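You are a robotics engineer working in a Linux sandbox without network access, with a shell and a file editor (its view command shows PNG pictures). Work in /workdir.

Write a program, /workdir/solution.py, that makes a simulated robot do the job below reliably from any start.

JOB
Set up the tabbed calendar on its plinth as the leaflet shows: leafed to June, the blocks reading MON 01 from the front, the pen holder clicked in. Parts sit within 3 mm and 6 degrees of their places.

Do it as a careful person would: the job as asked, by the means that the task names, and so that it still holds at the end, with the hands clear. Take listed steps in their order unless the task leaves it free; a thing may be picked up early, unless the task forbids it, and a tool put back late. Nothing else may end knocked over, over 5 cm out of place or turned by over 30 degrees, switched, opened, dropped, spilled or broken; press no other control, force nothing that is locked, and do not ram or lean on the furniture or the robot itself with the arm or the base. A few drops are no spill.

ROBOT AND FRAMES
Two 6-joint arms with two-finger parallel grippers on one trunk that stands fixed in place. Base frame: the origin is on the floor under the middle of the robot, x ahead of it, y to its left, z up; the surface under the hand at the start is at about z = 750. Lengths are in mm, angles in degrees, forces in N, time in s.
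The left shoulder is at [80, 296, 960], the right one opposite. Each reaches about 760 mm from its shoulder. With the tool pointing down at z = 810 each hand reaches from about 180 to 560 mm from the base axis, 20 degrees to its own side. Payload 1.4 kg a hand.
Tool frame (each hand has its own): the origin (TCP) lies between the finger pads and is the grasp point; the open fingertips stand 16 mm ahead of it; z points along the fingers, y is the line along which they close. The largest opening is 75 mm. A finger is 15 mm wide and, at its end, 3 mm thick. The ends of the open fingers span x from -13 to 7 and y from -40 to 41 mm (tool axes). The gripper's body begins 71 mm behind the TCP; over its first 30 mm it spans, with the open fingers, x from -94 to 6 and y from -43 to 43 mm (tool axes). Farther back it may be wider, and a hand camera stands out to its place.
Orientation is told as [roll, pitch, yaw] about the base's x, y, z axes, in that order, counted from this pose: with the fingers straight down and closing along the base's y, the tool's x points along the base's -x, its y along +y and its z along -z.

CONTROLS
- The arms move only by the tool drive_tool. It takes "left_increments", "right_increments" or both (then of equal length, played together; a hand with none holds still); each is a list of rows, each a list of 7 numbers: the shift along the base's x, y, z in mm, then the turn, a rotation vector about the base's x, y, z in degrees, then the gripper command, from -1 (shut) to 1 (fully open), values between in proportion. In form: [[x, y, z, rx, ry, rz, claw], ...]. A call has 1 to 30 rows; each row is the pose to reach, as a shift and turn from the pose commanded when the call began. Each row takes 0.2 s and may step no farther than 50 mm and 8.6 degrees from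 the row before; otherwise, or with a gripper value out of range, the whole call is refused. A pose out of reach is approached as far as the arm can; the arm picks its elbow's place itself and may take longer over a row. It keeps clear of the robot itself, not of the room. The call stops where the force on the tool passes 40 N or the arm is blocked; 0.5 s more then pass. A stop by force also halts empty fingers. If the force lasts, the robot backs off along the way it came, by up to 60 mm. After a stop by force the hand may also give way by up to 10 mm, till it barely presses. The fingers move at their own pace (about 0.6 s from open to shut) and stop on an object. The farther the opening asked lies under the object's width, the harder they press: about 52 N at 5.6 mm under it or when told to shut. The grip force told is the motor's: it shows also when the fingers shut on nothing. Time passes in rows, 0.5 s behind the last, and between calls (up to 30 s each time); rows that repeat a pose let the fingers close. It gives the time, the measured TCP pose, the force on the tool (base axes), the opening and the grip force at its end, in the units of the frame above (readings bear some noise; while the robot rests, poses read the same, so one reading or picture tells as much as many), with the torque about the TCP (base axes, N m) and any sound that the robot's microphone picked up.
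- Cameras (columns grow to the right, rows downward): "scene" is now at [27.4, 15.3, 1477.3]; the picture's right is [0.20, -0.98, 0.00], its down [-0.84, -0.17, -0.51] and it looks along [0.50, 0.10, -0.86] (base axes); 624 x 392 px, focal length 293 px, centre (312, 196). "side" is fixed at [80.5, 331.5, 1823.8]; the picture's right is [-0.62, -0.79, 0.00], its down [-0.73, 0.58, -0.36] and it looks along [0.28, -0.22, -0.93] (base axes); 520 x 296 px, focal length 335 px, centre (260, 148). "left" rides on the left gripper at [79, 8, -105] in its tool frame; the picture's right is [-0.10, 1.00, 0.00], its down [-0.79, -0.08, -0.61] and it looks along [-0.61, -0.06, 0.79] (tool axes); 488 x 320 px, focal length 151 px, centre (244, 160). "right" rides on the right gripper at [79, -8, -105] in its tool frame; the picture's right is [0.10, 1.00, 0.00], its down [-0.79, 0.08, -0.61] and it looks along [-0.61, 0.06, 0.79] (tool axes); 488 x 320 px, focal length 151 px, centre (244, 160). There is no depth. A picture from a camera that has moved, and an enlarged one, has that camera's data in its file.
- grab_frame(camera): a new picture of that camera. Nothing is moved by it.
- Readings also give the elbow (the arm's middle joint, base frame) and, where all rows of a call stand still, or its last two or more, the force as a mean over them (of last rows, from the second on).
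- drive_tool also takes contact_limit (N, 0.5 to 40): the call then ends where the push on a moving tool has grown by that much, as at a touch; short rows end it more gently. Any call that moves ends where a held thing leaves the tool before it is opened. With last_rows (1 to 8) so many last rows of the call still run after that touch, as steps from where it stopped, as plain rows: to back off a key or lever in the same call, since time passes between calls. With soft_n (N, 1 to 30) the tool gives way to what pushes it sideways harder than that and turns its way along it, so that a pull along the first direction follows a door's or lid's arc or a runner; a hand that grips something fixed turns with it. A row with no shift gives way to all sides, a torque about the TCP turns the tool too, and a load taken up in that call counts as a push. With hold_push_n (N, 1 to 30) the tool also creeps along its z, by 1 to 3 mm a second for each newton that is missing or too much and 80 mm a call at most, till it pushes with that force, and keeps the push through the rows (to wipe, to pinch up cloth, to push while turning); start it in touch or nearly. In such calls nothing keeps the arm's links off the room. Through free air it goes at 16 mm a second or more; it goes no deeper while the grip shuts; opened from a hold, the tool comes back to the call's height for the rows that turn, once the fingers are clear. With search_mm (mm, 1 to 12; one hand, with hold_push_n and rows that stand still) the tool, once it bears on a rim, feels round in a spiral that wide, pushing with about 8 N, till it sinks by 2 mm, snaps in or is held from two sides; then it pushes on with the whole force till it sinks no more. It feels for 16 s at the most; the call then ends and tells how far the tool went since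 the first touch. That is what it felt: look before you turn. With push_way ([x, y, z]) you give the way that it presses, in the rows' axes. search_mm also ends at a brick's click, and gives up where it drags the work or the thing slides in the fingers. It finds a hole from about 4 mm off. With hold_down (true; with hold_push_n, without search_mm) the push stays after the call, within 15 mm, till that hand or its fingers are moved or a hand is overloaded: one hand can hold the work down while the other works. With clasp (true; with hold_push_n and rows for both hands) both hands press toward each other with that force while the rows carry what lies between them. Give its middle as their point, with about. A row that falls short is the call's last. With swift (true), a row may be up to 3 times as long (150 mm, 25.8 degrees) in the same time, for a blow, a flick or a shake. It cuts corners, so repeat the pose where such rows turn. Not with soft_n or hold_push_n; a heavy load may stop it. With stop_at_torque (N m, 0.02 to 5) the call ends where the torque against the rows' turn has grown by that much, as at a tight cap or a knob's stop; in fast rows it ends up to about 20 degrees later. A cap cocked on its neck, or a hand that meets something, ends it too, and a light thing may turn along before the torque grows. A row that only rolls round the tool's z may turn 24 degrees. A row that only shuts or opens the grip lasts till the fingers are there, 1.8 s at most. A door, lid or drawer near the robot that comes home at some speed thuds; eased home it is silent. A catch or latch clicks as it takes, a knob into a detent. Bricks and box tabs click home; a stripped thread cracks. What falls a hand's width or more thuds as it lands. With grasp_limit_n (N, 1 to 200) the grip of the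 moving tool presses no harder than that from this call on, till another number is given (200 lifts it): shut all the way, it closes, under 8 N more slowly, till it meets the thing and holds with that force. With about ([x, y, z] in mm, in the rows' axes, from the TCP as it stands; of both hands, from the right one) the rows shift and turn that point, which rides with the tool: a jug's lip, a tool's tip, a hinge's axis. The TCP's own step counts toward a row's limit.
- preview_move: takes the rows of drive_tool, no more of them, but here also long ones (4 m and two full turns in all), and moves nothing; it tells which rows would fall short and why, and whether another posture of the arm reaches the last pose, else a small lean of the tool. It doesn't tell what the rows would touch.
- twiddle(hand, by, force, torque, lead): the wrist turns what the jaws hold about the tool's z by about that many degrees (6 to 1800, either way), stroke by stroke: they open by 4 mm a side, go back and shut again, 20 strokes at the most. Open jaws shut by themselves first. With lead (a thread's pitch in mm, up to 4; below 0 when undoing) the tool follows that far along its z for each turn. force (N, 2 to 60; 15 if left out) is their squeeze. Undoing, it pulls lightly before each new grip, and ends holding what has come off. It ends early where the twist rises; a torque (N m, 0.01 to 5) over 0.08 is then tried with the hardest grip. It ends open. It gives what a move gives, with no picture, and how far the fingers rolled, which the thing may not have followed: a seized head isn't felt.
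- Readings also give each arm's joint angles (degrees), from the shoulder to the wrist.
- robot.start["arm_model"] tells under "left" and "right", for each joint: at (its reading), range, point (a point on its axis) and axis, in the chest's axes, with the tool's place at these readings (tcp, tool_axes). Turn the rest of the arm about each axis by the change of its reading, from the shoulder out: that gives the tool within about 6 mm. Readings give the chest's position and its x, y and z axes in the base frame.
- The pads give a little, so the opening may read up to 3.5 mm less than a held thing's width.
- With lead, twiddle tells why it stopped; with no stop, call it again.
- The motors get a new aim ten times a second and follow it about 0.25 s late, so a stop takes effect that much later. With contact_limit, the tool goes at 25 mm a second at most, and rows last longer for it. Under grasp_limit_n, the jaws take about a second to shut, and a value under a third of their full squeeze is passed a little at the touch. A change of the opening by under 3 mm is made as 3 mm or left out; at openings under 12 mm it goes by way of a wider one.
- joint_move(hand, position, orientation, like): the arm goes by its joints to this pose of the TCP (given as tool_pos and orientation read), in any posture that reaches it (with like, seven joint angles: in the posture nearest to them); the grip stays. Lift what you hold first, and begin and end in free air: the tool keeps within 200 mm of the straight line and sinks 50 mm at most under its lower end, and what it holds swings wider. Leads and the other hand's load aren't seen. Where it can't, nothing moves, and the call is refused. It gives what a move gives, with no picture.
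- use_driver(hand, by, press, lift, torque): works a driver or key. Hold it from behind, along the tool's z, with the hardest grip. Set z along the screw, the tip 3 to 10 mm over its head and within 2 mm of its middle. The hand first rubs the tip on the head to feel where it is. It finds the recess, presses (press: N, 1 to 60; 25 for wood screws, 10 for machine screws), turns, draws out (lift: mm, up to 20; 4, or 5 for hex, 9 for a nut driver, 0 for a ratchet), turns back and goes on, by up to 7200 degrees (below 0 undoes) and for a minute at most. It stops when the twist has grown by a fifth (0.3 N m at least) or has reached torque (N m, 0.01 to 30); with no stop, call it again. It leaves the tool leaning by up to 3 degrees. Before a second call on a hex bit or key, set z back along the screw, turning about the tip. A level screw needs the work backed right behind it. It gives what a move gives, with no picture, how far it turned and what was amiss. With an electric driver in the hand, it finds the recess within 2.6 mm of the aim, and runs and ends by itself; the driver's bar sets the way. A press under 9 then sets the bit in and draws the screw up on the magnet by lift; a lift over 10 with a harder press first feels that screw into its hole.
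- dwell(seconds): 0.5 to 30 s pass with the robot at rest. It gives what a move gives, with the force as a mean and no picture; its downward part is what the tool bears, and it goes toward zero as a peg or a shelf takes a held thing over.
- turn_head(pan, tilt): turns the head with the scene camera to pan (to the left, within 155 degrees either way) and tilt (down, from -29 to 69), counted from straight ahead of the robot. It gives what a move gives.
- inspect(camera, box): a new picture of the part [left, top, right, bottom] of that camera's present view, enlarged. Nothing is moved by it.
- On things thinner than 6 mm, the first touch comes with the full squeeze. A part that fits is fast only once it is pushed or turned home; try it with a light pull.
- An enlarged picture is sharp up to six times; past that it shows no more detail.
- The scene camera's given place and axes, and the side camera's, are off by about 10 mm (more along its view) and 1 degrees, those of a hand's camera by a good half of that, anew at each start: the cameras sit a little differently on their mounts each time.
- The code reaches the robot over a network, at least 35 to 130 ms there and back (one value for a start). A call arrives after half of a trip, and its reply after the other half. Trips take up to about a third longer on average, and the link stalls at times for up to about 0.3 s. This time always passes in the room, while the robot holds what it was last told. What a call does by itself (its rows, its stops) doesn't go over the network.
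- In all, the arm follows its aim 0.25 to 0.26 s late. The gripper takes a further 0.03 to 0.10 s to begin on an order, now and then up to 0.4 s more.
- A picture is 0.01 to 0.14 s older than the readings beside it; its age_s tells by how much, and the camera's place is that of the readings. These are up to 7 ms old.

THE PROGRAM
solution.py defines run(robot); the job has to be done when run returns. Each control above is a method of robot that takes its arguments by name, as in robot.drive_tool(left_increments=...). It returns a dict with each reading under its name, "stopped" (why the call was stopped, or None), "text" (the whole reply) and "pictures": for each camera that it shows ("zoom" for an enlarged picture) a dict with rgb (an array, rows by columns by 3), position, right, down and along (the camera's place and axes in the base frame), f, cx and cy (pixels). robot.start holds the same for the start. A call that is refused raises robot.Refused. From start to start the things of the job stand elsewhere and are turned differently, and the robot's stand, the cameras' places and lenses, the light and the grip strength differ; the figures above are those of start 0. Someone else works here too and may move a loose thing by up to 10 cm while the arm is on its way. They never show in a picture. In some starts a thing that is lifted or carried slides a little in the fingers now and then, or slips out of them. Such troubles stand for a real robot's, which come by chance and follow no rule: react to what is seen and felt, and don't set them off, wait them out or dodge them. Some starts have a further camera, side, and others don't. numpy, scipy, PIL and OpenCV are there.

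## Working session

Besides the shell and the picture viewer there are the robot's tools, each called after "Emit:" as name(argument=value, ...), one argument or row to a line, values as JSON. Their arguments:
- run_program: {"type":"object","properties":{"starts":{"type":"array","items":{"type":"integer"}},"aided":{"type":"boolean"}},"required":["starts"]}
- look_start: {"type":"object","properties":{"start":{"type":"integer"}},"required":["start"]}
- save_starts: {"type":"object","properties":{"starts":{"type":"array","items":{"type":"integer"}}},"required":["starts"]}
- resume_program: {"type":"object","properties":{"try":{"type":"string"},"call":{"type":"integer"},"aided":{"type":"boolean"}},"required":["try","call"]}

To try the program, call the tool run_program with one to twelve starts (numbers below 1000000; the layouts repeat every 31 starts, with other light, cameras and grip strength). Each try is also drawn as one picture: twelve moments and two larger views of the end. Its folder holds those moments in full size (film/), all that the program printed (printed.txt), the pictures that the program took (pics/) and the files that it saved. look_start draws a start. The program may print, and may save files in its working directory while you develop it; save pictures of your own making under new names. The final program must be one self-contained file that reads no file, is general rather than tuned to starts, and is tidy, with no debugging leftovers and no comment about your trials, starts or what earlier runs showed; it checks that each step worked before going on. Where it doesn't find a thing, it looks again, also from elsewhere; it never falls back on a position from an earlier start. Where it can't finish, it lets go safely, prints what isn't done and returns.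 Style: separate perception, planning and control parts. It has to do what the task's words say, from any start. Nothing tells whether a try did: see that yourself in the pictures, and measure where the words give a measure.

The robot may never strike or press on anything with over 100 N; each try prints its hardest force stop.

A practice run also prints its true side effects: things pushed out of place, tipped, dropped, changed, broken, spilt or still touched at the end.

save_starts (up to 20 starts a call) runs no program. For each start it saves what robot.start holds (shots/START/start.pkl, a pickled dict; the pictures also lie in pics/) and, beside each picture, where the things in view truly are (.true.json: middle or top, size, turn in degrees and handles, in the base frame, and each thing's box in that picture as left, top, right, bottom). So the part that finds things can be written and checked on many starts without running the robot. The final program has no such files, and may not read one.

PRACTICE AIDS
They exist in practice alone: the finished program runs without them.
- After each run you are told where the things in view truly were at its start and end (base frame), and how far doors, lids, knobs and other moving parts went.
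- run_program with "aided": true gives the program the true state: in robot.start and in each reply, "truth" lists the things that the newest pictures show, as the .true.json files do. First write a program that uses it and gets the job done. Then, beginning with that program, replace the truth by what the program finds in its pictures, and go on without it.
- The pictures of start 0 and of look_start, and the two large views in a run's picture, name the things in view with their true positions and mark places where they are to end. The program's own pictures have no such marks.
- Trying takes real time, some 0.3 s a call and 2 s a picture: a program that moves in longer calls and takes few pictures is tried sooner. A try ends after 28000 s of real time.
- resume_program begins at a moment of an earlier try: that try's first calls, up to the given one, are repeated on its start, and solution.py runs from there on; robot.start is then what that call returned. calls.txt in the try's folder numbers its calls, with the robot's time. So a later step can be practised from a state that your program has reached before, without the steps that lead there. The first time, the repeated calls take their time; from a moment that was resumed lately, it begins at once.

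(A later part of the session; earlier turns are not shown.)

Emit:
run_program(
  starts=[0],
  aided=true,
)

```text
start 0: the program ran to its end; ended at 1 s after 10 calls; force stops 0; side effects: none; picture: runs/002_start0/film.png
truly, at the start (base frame, mm): calendar plinth middle [469.0, 116.0, 764.0], turned -90.0 degrees; date cube middle [420.0, -233.0, 770.0], turned 65.0 degrees; tabbed calendar middle [438.0, 453.0, 794.0], turned -90.0 degrees; weekday block middle [387.0, -141.0, 770.0], turned -3.0 degrees; date cube middle [323.0, -6.0, 770.0], turned -24.0 degrees; desk pen middle [540.0, -177.0, 827.0], turned -90.0 degrees; pen holder middle [541.0, -119.0, 807.0], turned -90.0 degrees; pen middle [440.0, -510.0, 755.0], turned -10.0 degrees; pen middle [400.0, -555.0, 755.0], turned 5.0 degrees; desk pad middle [441.0, 153.0, 752.0], turned -90.0 degrees; back board middle [426.0, 453.0, 792.0], turned to -0.0 degrees (shut 0.0, open 28.0); highlighter middle [420.0, -605.0, 759.0], turned -4.0 degrees; tabbed january leaf middle [447.0, 451.0, 798.0], turned to -0.0 degrees (shut 0.0, open 329.0); tabbed march leaf middle [447.0, 451.0, 798.0], turned to -0.0 degrees (shut 0.0, open 329.0); tabbed may leaf middle [447.0, 451.0, 797.0], turned to -0.0 degrees (shut 0.0, open 329.0); tabbed july leaf middle [448.0, 451.0, 797.0], turned to -0.0 degrees (shut 0.0, open 329.0)
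truly, at the end (base frame, mm): calendar plinth middle [469.0, 116.0, 764.0], turned -90.0 degrees; date cube middle [420.0, -233.0, 770.0], turned 65.0 degrees; tabbed calendar middle [438.0, 453.0, 794.0], turned -90.0 degrees; weekday block middle [387.0, -141.0, 770.0], turned -3.0 degrees; date cube middle [323.0, -6.0, 770.0], turned -24.0 degrees; desk pen middle [540.0, -177.0, 827.0], turned -90.0 degrees; pen holder middle [541.0, -119.0, 807.0], turned -90.0 degrees; pen middle [440.0, -510.0, 755.0], turned -10.0 degrees; pen middle [400.0, -555.0, 755.0], turned 5.0 degrees; desk pad middle [441.0, 153.0, 752.0], turned -90.0 degrees; back board middle [426.0, 453.0, 792.0], turned to -0.0 degrees (shut 0.0, open 28.0); highlighter middle [420.0, -605.0, 759.0], turned -4.0 degrees; tabbed january leaf middle [447.0, 451.0, 798.0], turned to -0.0 degrees (shut 0.0, open 329.0); tabbed march leaf middle [447.0, 451.0, 798.0], turned to -0.0 degrees (shut 0.0, open 329.0); tabbed may leaf middle [447.0, 451.0, 797.0], turned to -0.0 degrees (shut 0.0, open 329.0); tabbed july leaf middle [448.0, 451.0, 797.0], turned to -0.0 degrees (shut 0.0, open 329.0)
truly, parts that move: back board turns from 0 (shut) to 28 (open) degrees: -0 at the start, -0 to -0 on the way, -0 at the end; tabbed january leaf turns from 0 (shut) to 329 (open) degrees: -0 at the start, -0 to -0 on the way, -0 at the end; tabbed march leaf turns from 0 (shut) to 329 (open) degrees: -0 at the start, -0 to -0 on the way, -0 at the end; tabbed may leaf turns from 0 (shut) to 329 (open) degrees: -0 at the start, -0 to -0 on the way, -0 at the end; tabbed july leaf turns from 0 (shut) to 329 (open) degrees: -0 at the start, -0 to -0 on the way, -0 at the end
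 'axis': [0.0, -1.0, 0.0], 'pivot': [511.0, 453.0, 791.0], 'now': -0.0, 'shut_open': [0.0, 28.0]}, {'name': 'highlighter', 'centre': [420.0, -605.0, 759.0], 'size': [122.0, 17.0, 17.0], 'yaw': -4.0, 'tilt': 0, 'foot_top_z': [750.0, 767.0]}, {'name': 'tabbed january leaf', 'centre': [447.0, 451.0, 798.0], 'moves': 'turns', 'axis': [0.0, 1.0, 0.0], 'pivot': [519.0, 453.0, 795.0], 'now': -0.0, 'shut_open': [0.0, 329.0]}, {'name': 'tabbed march leaf', 'centre': [447.0, 451.0, 798.0], 'moves': 'turns', 'axis': [0.0, 1.0, 0.0], 'pivot': [519.0, 453.0, 795.0], 'now': -0.0, 'shut_open': [0.0, 329.0]}, {'name': 'tabbed may leaf', 'centre': [447.0, 451.0, 797.0], 'moves': 'turns', 'axis': [0.0, 1.0, 0.0], 'pivot': [519.0, 453.0, 795.0], 'now': -0.0, 'shut_open': [0.0, 329.0]}, {'name': 'tabbed july leaf', 'centre': [448.0, 451.0, 797.0], 'moves': 'turns', 'axis': [0.0, 1.0, 0.0], 'pivot': [519.0, 453.0, 795.0], 'now': -0.0, 'shut_open': [0.0, 329.0]}], 'arm_model': {'left': {'at': [10.8, 6.02, 0.0, 93.66, 80.21, 90.22, 10.84], 'range': [[-148.0, 173.0], [-88.0, 118.0], [0.0, 0.0], [2.0, 175.0], [-88.0, 88.0], [2.0, 178.0], [-118.0, 118.0]], 'point': [[60.0, 300.0, -40.9], [79.6, 296.2, 0.0], [79.6, 296.2, 0.0], [106.8, 291.0, 262.5], [354.0, 243.9, 280.5], [392.9, 236.5, 206.6], [354.2, 244.0, 171.2]], 'axis': [[0.0, 0.0, -1.0], [0.1873, 0.9823, 0.0], [0.0, 0.0, 0.0], [0.1873, 0.9823, 0.0], [0.1873, 0.9823, 0.0], [0.9823, -0.1873, 0.0018], [-0.0025, -0.0034, 1.0]], 'slides': [False, False, False, False, False, False, False], 'tcp': [310.5, 244.4, 40.1], 'tool_axes': [[-1.0, -0.0007, -0.0025], [-0.0008, 1.0, 0.0034], [0.0025, 0.0034, -1.0]]}, 'right': {'at': [-21.1, 6.22, 0.0, 99.23, 74.49, 90.17, -20.9], 'range': [[-148.0, 173.0], [-88.0, 118.0], [0.0, 0.0], [2.0, 175.0], [-88.0,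 88.0], [2.0, 178.0], [-118.0, 118.0]], 'point': [[60.0, -300.0, -40.9], [78.7, -307.2, 0.0], [78.7, -307.2, 0.0], [105.4, -317.5, 262.4], [340.6, -408.3, 255.0], [377.5, -422.5, 181.0], [340.6, -408.4, 145.7]], 'axis': [[0.0, 0.0, 1.0], [0.36, 0.9329, 0.0], [0.0, 0.0, 0.0], [0.36, 0.9329, 0.0], [0.36, 0.9329, 0.0], [-0.9329, 0.36, -0.0009], [-0.0002, -0.0031, -1.0]], 'slides': [False, False, False, False, False, False, False], 'tcp': [296.6, -408.7, 14.7], 'tool_axes': [[-1.0, 0.0036, 0.0002], [0.0036, 1.0, -0.0031], [-0.0002, -0.0031, -1.0]]}}}
dict_keys(['stopped', 'text', '3.02 times; it has an f, cx and cy of its own', 'truth', 'pictures'])
3.02 times; it has an f, cx and cy of its own
```

```bash
cd /workdir; ls -R runs; cat runs/002_start0/calls.txt; head -c 3000 runs/002_start0/printed.txt; cat runs/002_start0/pics/*zoom.json | head -c 1500
```

```text
runs:
002_start0

runs/002_start0:
calls.txt
film
film.png
pics
printed.txt
solution.py

runs/002_start0/film:
00_0s.png
01_0s.png
02_0s.png
03_0s.png
04_0s.png
05_0s.png
06_1s.png
07_1s.png
08_1s.png
09_1s.png
10_1s.png
11_1s.png

runs/002_start0/pics:
000_left.json
000_left.png
000_right.json
000_right.png
000_scene.json
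000_scene.png
000_side.json
000_side.png
001_zoom.json
001_zoom.png
002_zoom.json
002_zoom.png
003_zoom.json
003_zoom.png
004_zoom.json
004_zoom.png
005_zoom.json
005_zoom.png
006_zoom.json
006_zoom.png
007_zoom.json
007_zoom.png
008_zoom.json
008_zoom.png
009_zoom.json
009_zoom.png
010_zoom.json
010_zoom.png
1 0.1 s inspect
2 0.2 s inspect
3 0.3 s inspect
4 0.4 s inspect
5 0.5 s inspect
6 0.6 s inspect
7 0.7 s inspect
8 0.8 s inspect
9 0.9 s inspect
10 1.1 s inspect
{'stopped': None, 'text': 'clock: 0.0\nleft_tool_pos: [310.6, 244.5, 1000.2]\nleft_orientation: [0.2, -0.1, 0.0]\nleft_force: [0.4, 1.0, 0.6]\nleft_ft_torque: [-0.04, -0.01, 0.0]\nleft_gripper_width: 75.1\nleft_grip_force: 0.1\nleft_joint angles: [10.8, 6.0, 0.0, 93.7, 80.2, 90.2, 10.8]\nleft_elbow: [106.9, 290.9, 1223.1]\nright_tool_pos: [296.5, -408.5, 974.6]\nright_orientation: [-0.2, 0.0, -0.2]\nright_force: [-0.1, -0.1, -0.3]\nright_ft_torque: [-0.02, 0.0, -0.05]\nright_gripper_width: 75.1\nright_grip_force: 0.2\nright_joint angles: [-21.1, 6.2, 0.0, 99.2, 74.5, 90.2, -20.9]\nright_elbow: [105.2, -318.0, 1222.1]\nchest position: [0.1, 0.2, 959.9]\nchest axes: [[1.0, -0.0002, 0.0], [0.0002, 1.0, 0.0], [0.0, 0.0, 1.0]]\nhead pan, tilt: [11.7, 59.4]', 'clock': 0.0, 'left_tool_pos': [310.6, 244.5, 1000.2], 'left_orientation': [0.2, -0.1, 0.0], 'left_force': [0.4, 1.0, 0.6], 'left_ft_torque': [-0.04, -0.01, 0.0], 'left_gripper_width': 75.1, 'left_grip_force': 0.1, 'left_joint angles': [10.8, 6.0, 0.0, 93.7, 80.2, 90.2, 10.8], 'left_elbow': [106.9, 290.9, 1223.1], 'right_tool_pos': [296.5, -408.5, 974.6], 'right_orientation': [-0.2, 0.0, -0.2], 'right_force': [-0.1, -0.1, -0.3], 'right_ft_torque': [-0.02, 0.0, -0.05], 'right_gripper_width': 75.1, 'right_grip_force': 0.2, 'right_joint angles': [-21.1, 6.2, 0.0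, 99.2, 74.5, 90.2, -20.9], 'right_elbow': [105.2, -318.0, 1222.1], 'chest position': [0.1, 0.2, 959.9], 'chest axes': [[1.0, -0.0002, 0.0], [0.0002, 1.0, 0.0], [0.0, 0.0, 1.0]], 'head pan, tilt': [11.7, 59.4], 'truth': [{'name': 'calendar plinth', 'centre': [469.0, 116.0, 764.0], 'size': [325.0, 180.0, 18.0], 'yaw': -90.0, 'tilt': 0, 'foot_top_z': [755.0, 773.0]}, {'name': 'date cube', 'centre': [420.0, -233.0, 770.0], 'size': [30.0, 30.0, 30.0], 'yaw': 65.0, 'tilt': 0, 'foot_top_z': [755.0, 785.0]}, {'name': 'tabbed calendar', 'centre': [438.0, 453.0, 794.0], 'size': [218.0, 179.0, 12.0], 'yaw': -90.0, 'tilt': 0, 'foot_top_z': [788.0, 800.0]}, {'name': 'weekday block', 'centre': [387.0, -141.0, 770.0], 'size': [62.0, 30.0, 30.0], 'yaw': -3.0, 'tilt': 0, 'foot_top_z': [755.0, 785.0]}, {'name': 'date cube', 'centre': [323.0, -6.0, 770.0], 'size': [30.0, 30.0, 30.0], 'yaw': -24.0, 'tilt': 0, 'foot_top_z': [755.0, 785.0]}, {'name': 'desk pen', 'centre': [540.0, -177.0, 827.0], 'size': [10.0, 10.0, 134.0], 'yaw': -90.0, 'tilt': 2, 'foot_top_z': [760.0, 894.0]}, {'name': 'pen holder', 'centre': [541.0, -119.0, 807.0], 'size': [24.0, 24.0, 56.0], 'yaw': -90.0, 'tilt': 0, 'foot_top_z': [779.0, 835.0]}, {'name': 'pen', 'centre': [440.0, -510.0, 755.0], 'size': [142.0, 12.0, 10.0], 'yaw': -10.0, 'tilt': 0, 'foot_top_z': [750.0, 760.0]}, {'name': 'pen', 'centre': [400.0, -555.0, 755.0], 'size': [142.0, 12.0, 10.0], 'yaw': 5.0, 'tilt': 0, 'foot_top_z': [750.0, 760.0]}, {'name': 'desk pad', 'centre': [441.0, 153.0, 752.0], 'size': [860.0, 320.0, 5.0], 'yaw': -90.0, 'tilt': 0, 'foot_top_z': [750.0, 755.0]}, {'name': 'back board', 'centre': [426.0, 453.0, {"position": [27.4, 15.3, 1477.3], "right": [0.2031, -0.9792, 0.0], "down": [-0.8429, -0.1748, -0.5088], "along": [0.4982, 0.1033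, -0.8609], "f": 883.9, "cx": 287.9, "cy": 515.6, "age_s": 0.02}{"position": [27.4, 15.3, 1477.3], "right": [0.2031, -0.9792, 0.0], "down": [-0.8429, -0.1748, -0.5088], "along": [0.4982, 0.1033, -0.8609], "f": 1641.5, "cx": 491.2, "cy": 957.6, "age_s": 0.03}{"position": [27.4, 15.3, 1477.3], "right": [0.2031, -0.9792, 0.0], "down": [-0.8429, -0.1748, -0.5088], "along": [0.4982, 0.1033, -0.8609], "f": 1641.5, "cx": 85.2, "cy": 901.6, "age_s": 0.041}{"position": [27.4, 15.3, 1477.3], "right": [0.2031, -0.9792, 0.0], "down": [-0.8429, -0.1748, -0.5088], "along": [0.4982, 0.1033, -0.8609], "f": 1641.5, "cx": 491.2, "cy": 621.6, "age_s": 0.018}{"position": [27.4, 15.3, 1477.3], "right": [0.2031, -0.9792, 0.0], "down": [-0.8429, -0.1748, -0.5088], "along": [0.4982, 0.1033, -0.8609], "f": 1767.7, "cx": 67.8, "cy": 639.3, "age_s": 0.018}{"position": [27.4, 15.3, 1477.3], "right": [0.2031, -0.9792, 0.0], "down": [-0.8429, -0.1748, -0.5088], "along": [0.4982, 0.1033, -0.8609], "f": 1276.7, "cx": 320.7, "cy": 243.9, "age_s": 0.028}{"position": [27.4, 15.3, 1477.3], "right": [0.2031, -0.9792, 0.0], "down": [-0.8429, -0.1748, -0.5088], "along": [0.4982, 0.1033, -0.8609], "f": 1436.3, "cx": 897.5, "cy": 323.4, "age_s": 0.039}{"position": [27.4, 15.3, 1477.3], "right": [0.2031, -0.9792, 0.0], "down": [-0.8429, -0.1748, -0.5088], "along": [0.4982, 0.1033, -0.8609],
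```

View /workdir/runs/002_start0/pics/001_zoom.png

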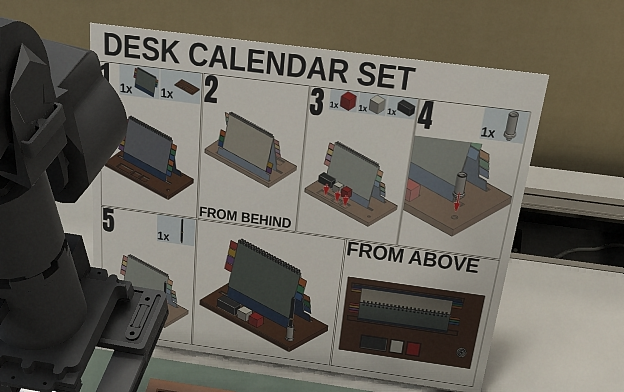

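```bash
cd /workdir; cat > mont.py <<'E'
import sys, cv2, numpy as np
def mont(files, out, cols=2, scale=1.0):
    ims=[cv2.imread(f) if isinstance(f,str) else f for f in files]
    ims=[cv2.resize(i,None,fx=scale,fy=scale,interpolation=cv2.INTER_CUBIC if scale>1 else cv2.INTER_AREA) for i in ims]
    h=max(i.shape[0] for i in ims); w=max(i.shape[1] for i in ims)
    rows=(len(ims)+cols-1)//cols
    M=np.zeros((rows*h,cols*w,3),np.uint8)
    for k,i in enumerate(ims):
        r,c=divmod(k,cols); M[r*h:r*h+i.shape[0],c*w:c*w+i.shape[1]]=i
    cv2.imwrite(out,M)
if __name__=='__main__':
    mont(sys.argv[4:],sys.argv[1],int(sys.argv[2]),float(sys.argv[3]))
E
P=runs/002_start0/pics; python3 mont.py /tmp/a.png 2 1.5 $P/002_zoom.png $P/003_zoom.png $P/004_zoom.png $P/005_zoom.png;  python3 mont.py /tmp/b.png 2 1.3 $P/006_zoom.png $P/007_zoom.png $P/008_zoom.png $P/009_zoom.png $P/010_zoom.png
```

```text
(no output)
```

View /tmp/a.png

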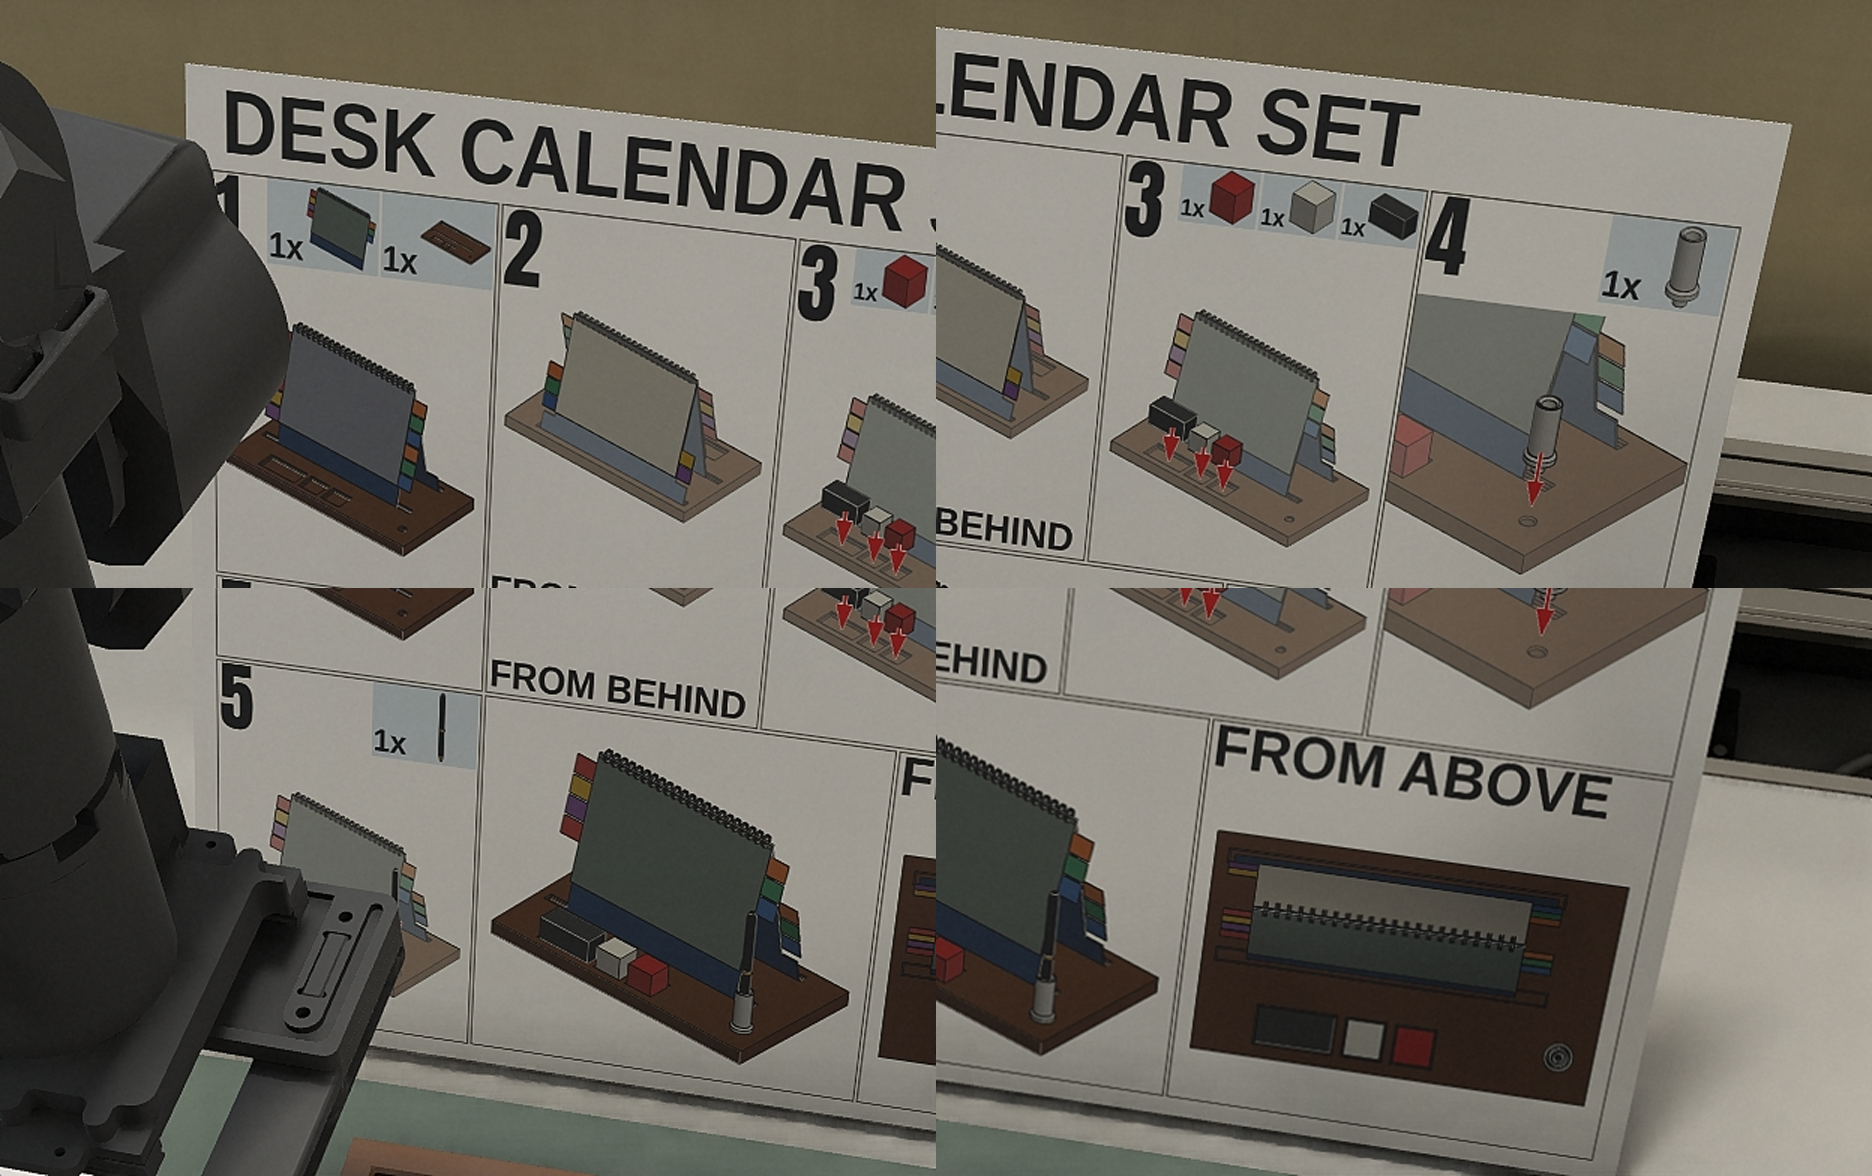

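View /tmp/b.png

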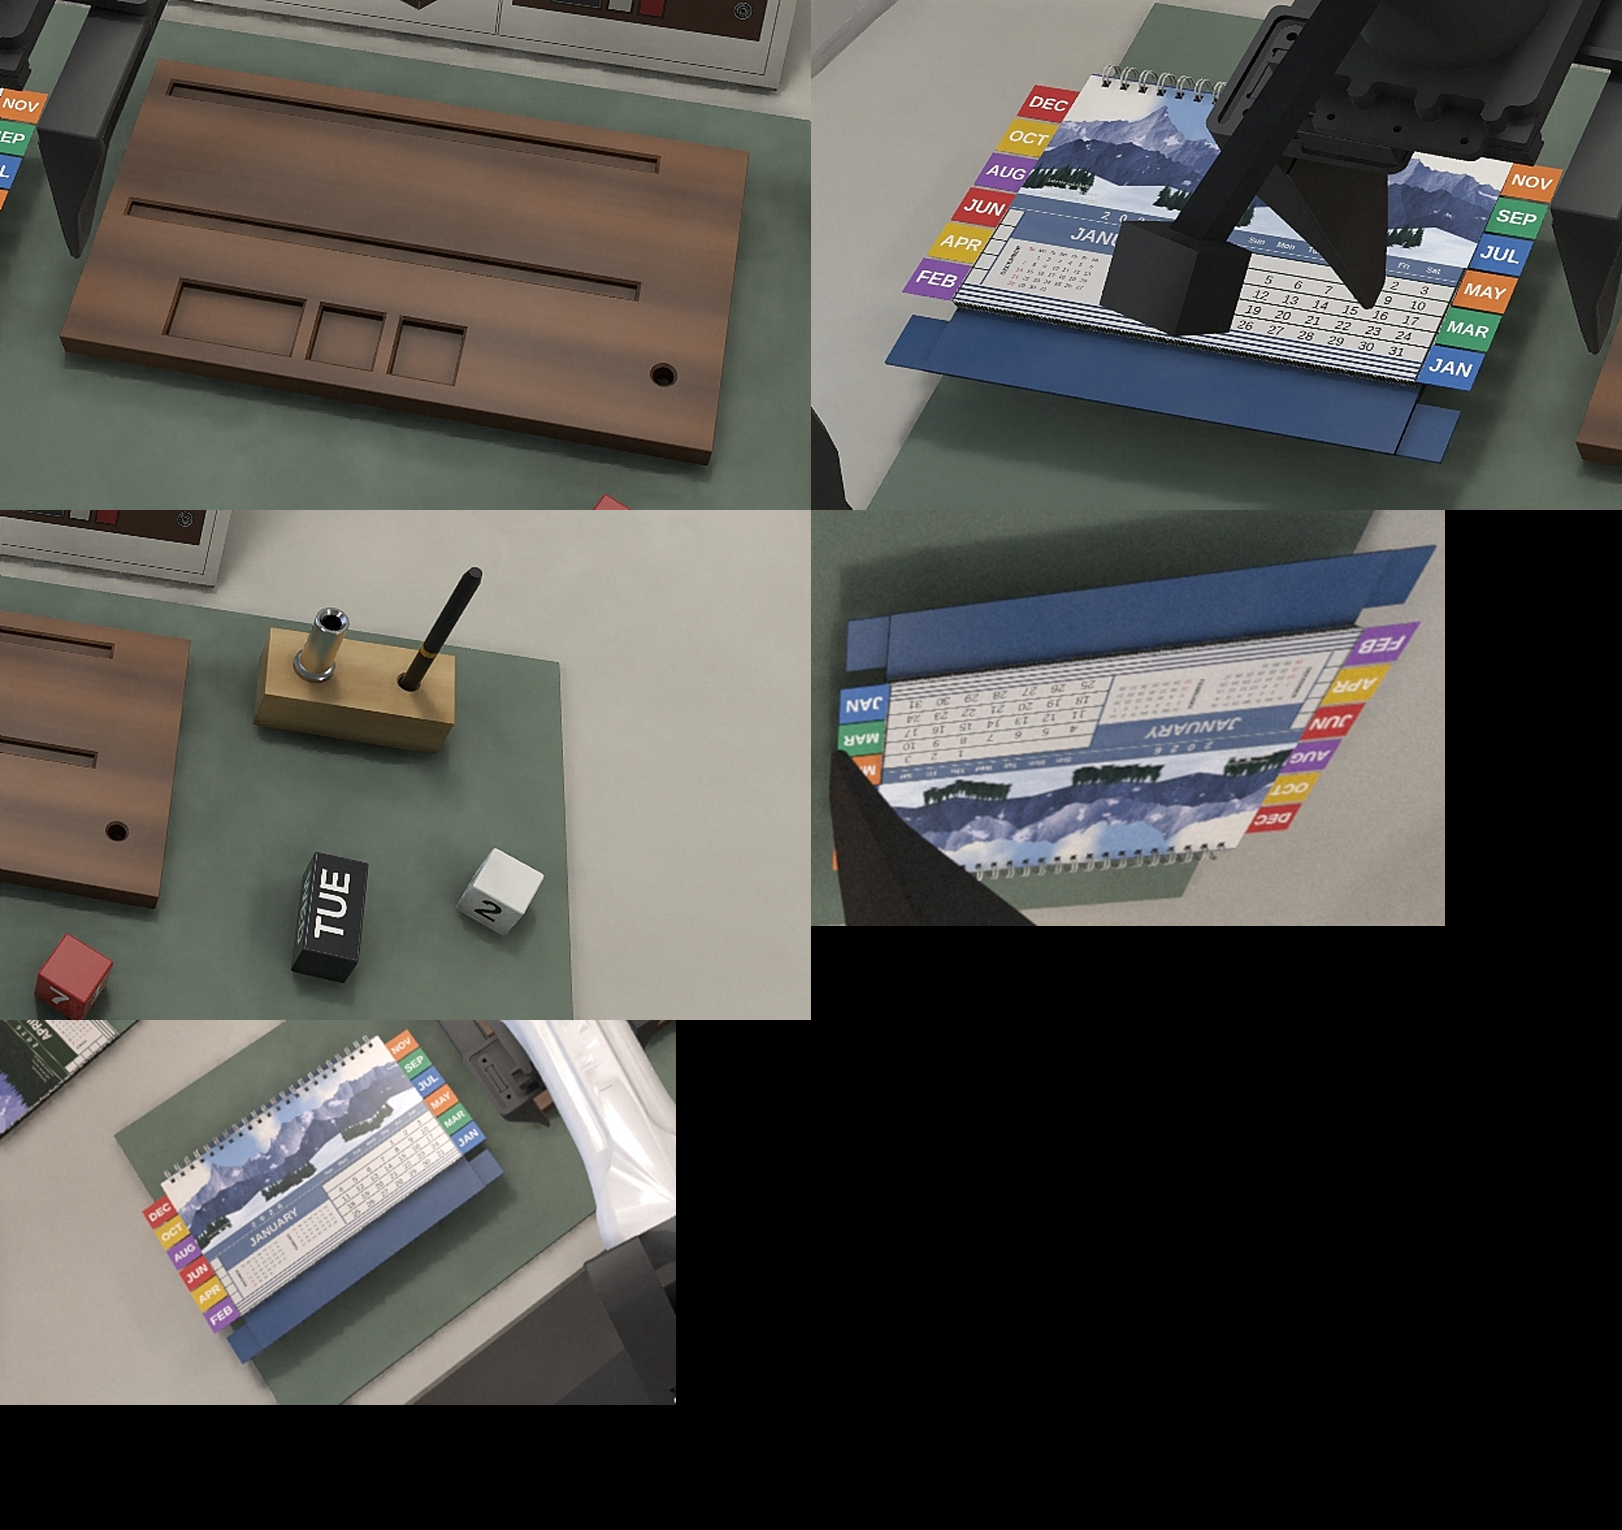

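```bash
cd /workdir; python3 mont.py /tmp/a.png 3 1 shots/{1,2,3,4,5,9,12,15,19}/pics/000_scene.png; for s in $(seq 0 19); do cat shots/$s/pics/000_scene.json; echo; done | cut -c1-200; ls shots/*/pics/000_side.png | wc -l
```

```text
{"position": [27.4, 15.3, 1477.3], "right": [0.2029, -0.9792, 0.0], "down": [-0.843, -0.1747, -0.5088], "along": [0.4982, 0.1032, -0.8609], "f": 293.1, "cx": 312.0, "cy": 196.0, "age_s": 0.04}
{"position": [32.3, 6.3, 1480.9], "right": [0.0798, -0.9968, 0.0], "down": [-0.833, -0.0666, -0.5493], "along": [0.5476, 0.0438, -0.8356], "f": 305.8, "cx": 312.0, "cy": 196.0, "age_s": 0.046}
{"position": [28.9, -12.6, 1468.6], "right": [-0.1647, -0.9864, 0.0], "down": [-0.8642, 0.1443, -0.4821], "along": [0.4755, -0.0794, -0.8761], "f": 263.5, "cx": 312.0, "cy": 196.0, "age_s": 0.047}
{"position": [35.2, 7.6, 1484.0], "right": [0.093, -0.9957, 0.0], "down": [-0.8099, -0.0757, -0.5817], "along": [0.5791, 0.0541, -0.8134], "f": 248.2, "cx": 312.0, "cy": 196.0, "age_s": 0.02}
{"position": [29.1, -4.6, 1477.5], "right": [-0.0609, -0.9981, 0.0], "down": [-0.8577, 0.0523, -0.5114], "along": [0.5105, -0.0311, -0.8593], "f": 313.9, "cx": 312.0, "cy": 196.0, "age_s": 0.037}
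{"position": [17.6, 17.9, 1469.5], "right": [0.2715, -0.9624, 0.0], "down": [-0.8773, -0.2475, -0.4113], "along": [0.3958, 0.1117, -0.9115], "f": 311.5, "cx": 312.0, "cy": 196.0, "age_s": 0.015}
{"position": [35.8, 13.7, 1485.7], "right": [0.1657, -0.9862, 0.0], "down": [-0.7901, -0.1328, -0.5984], "along": [0.5901, 0.0992, -0.8012], "f": 298.6, "cx": 312.0, "cy": 196.0, "age_s": 0.046}
{"position": [35.1, 4.3, 1483.8], "right": [0.0537, -0.9986, 0.0], "down": [-0.814, -0.0438, -0.5792], "along": [0.5783, 0.0311, -0.8152], "f": 244.1, "cx": 312.0, "cy": 196.0, "age_s": 0.046}
{"position": [28.0, -12.6, 1477.3], "right": [-0.1681, -0.9858, 0.0], "down": [-0.8486, 0.1447, -0.5089], "along": [0.5017, -0.0855, -0.8608], "f": 277.2, "cx": 312.0, "cy": 196.0, "age_s": 0.118}
{"position": [32.9, 19.3, 1483.8], "right": [0.2382, -0.9712, 0.0], "down": [-0.7918, -0.1942, -0.5791], "along": [0.5624, 0.1379, -0.8153], "f": 277.5, "cx": 312.0, "cy": 196.0, "age_s": 0.045}
{"position": [13.9, 13.3, 1466.1], "right": [0.217, -0.9762, 0.0], "down": [-0.9098, -0.2023, -0.3624], "along": [0.3537, 0.0786, -0.932], "f": 280.1, "cx": 312.0, "cy": 196.0, "age_s": 0.117}
{"position": [29.9, 9.4, 1478.8], "right": [0.1216, -0.9926, 0.0], "down": [-0.8444, -0.1034, -0.5257], "along": [0.5218, 0.0639, -0.8507], "f": 282.8, "cx": 312.0, "cy": 196.0, "age_s": 0.028}
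{"position": [25.2, 7.7, 1474.2], "right": [0.1069, -0.9943, 0.0], "down": [-0.8767, -0.0943, -0.4717], "along": [0.469, 0.0504, -0.8818], "f": 249.7, "cx": 312.0, "cy": 196.0, "age_s": 0.043}
{"position": [27.5, -4.5, 1475.9], "right": [-0.0612, -0.9981, 0.0], "down": [-0.8681, 0.0532, -0.4935], "along": [0.4926, -0.0302, -0.8697], "f": 291.0, "cx": 312.0, "cy": 196.0, "age_s": 0.029}
{"position": [35.7, 29.7, 1490.9], "right": [0.3413, -0.94, 0.0], "down": [-0.7177, -0.2606, -0.6458], "along": [0.607, 0.2204, -0.7635], "f": 252.9, "cx": 312.0, "cy": 196.0, "age_s": 0.113}
{"position": [31.0, 1.7, 1479.2], "right": [0.0224, -0.9997, 0.0], "down": [-0.847, -0.019, -0.5312], "along": [0.531, 0.0119, -0.8473], "f": 299.6, "cx": 312.0, "cy": 196.0, "age_s": 0.042}
{"position": [28.0, 21.3, 1479.2], "right": [0.2766, -0.961, 0.0], "down": [-0.8141, -0.2343, -0.5314], "along": [0.5107, 0.147, -0.8471], "f": 314.7, "cx": 312.0, "cy": 196.0, "age_s": 0.03}
{"position": [33.9, -4.1, 1473.1], "right": [-0.0505, -0.9987, 0.0], "down": [-0.8496, 0.043, -0.5256], "along": [0.5249, -0.0265, -0.8507], "f": 303.8, "cx": 312.0, "cy": 196.0, "age_s": 0.098}
{"position": [26.6, 5.2, 1475.1], "right": [0.071, -0.9975, 0.0], "down": [-0.8728, -0.0621, -0.4841], "along": [0.4829, 0.0344, -0.875], "f": 240.4, "cx": 312.0, "cy": 196.0, "age_s": 0.043}
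{"position": [30.1, -7.3, 1478.7], "right": [-0.0958, -0.9954, 0.0], "down": [-0.8474, 0.0816, -0.5247], "along": [0.5223, -0.0503, -0.8513], "f": 318.0, "cx": 312.0, "cy": 196.0, "age_s": 0.046}
20
```

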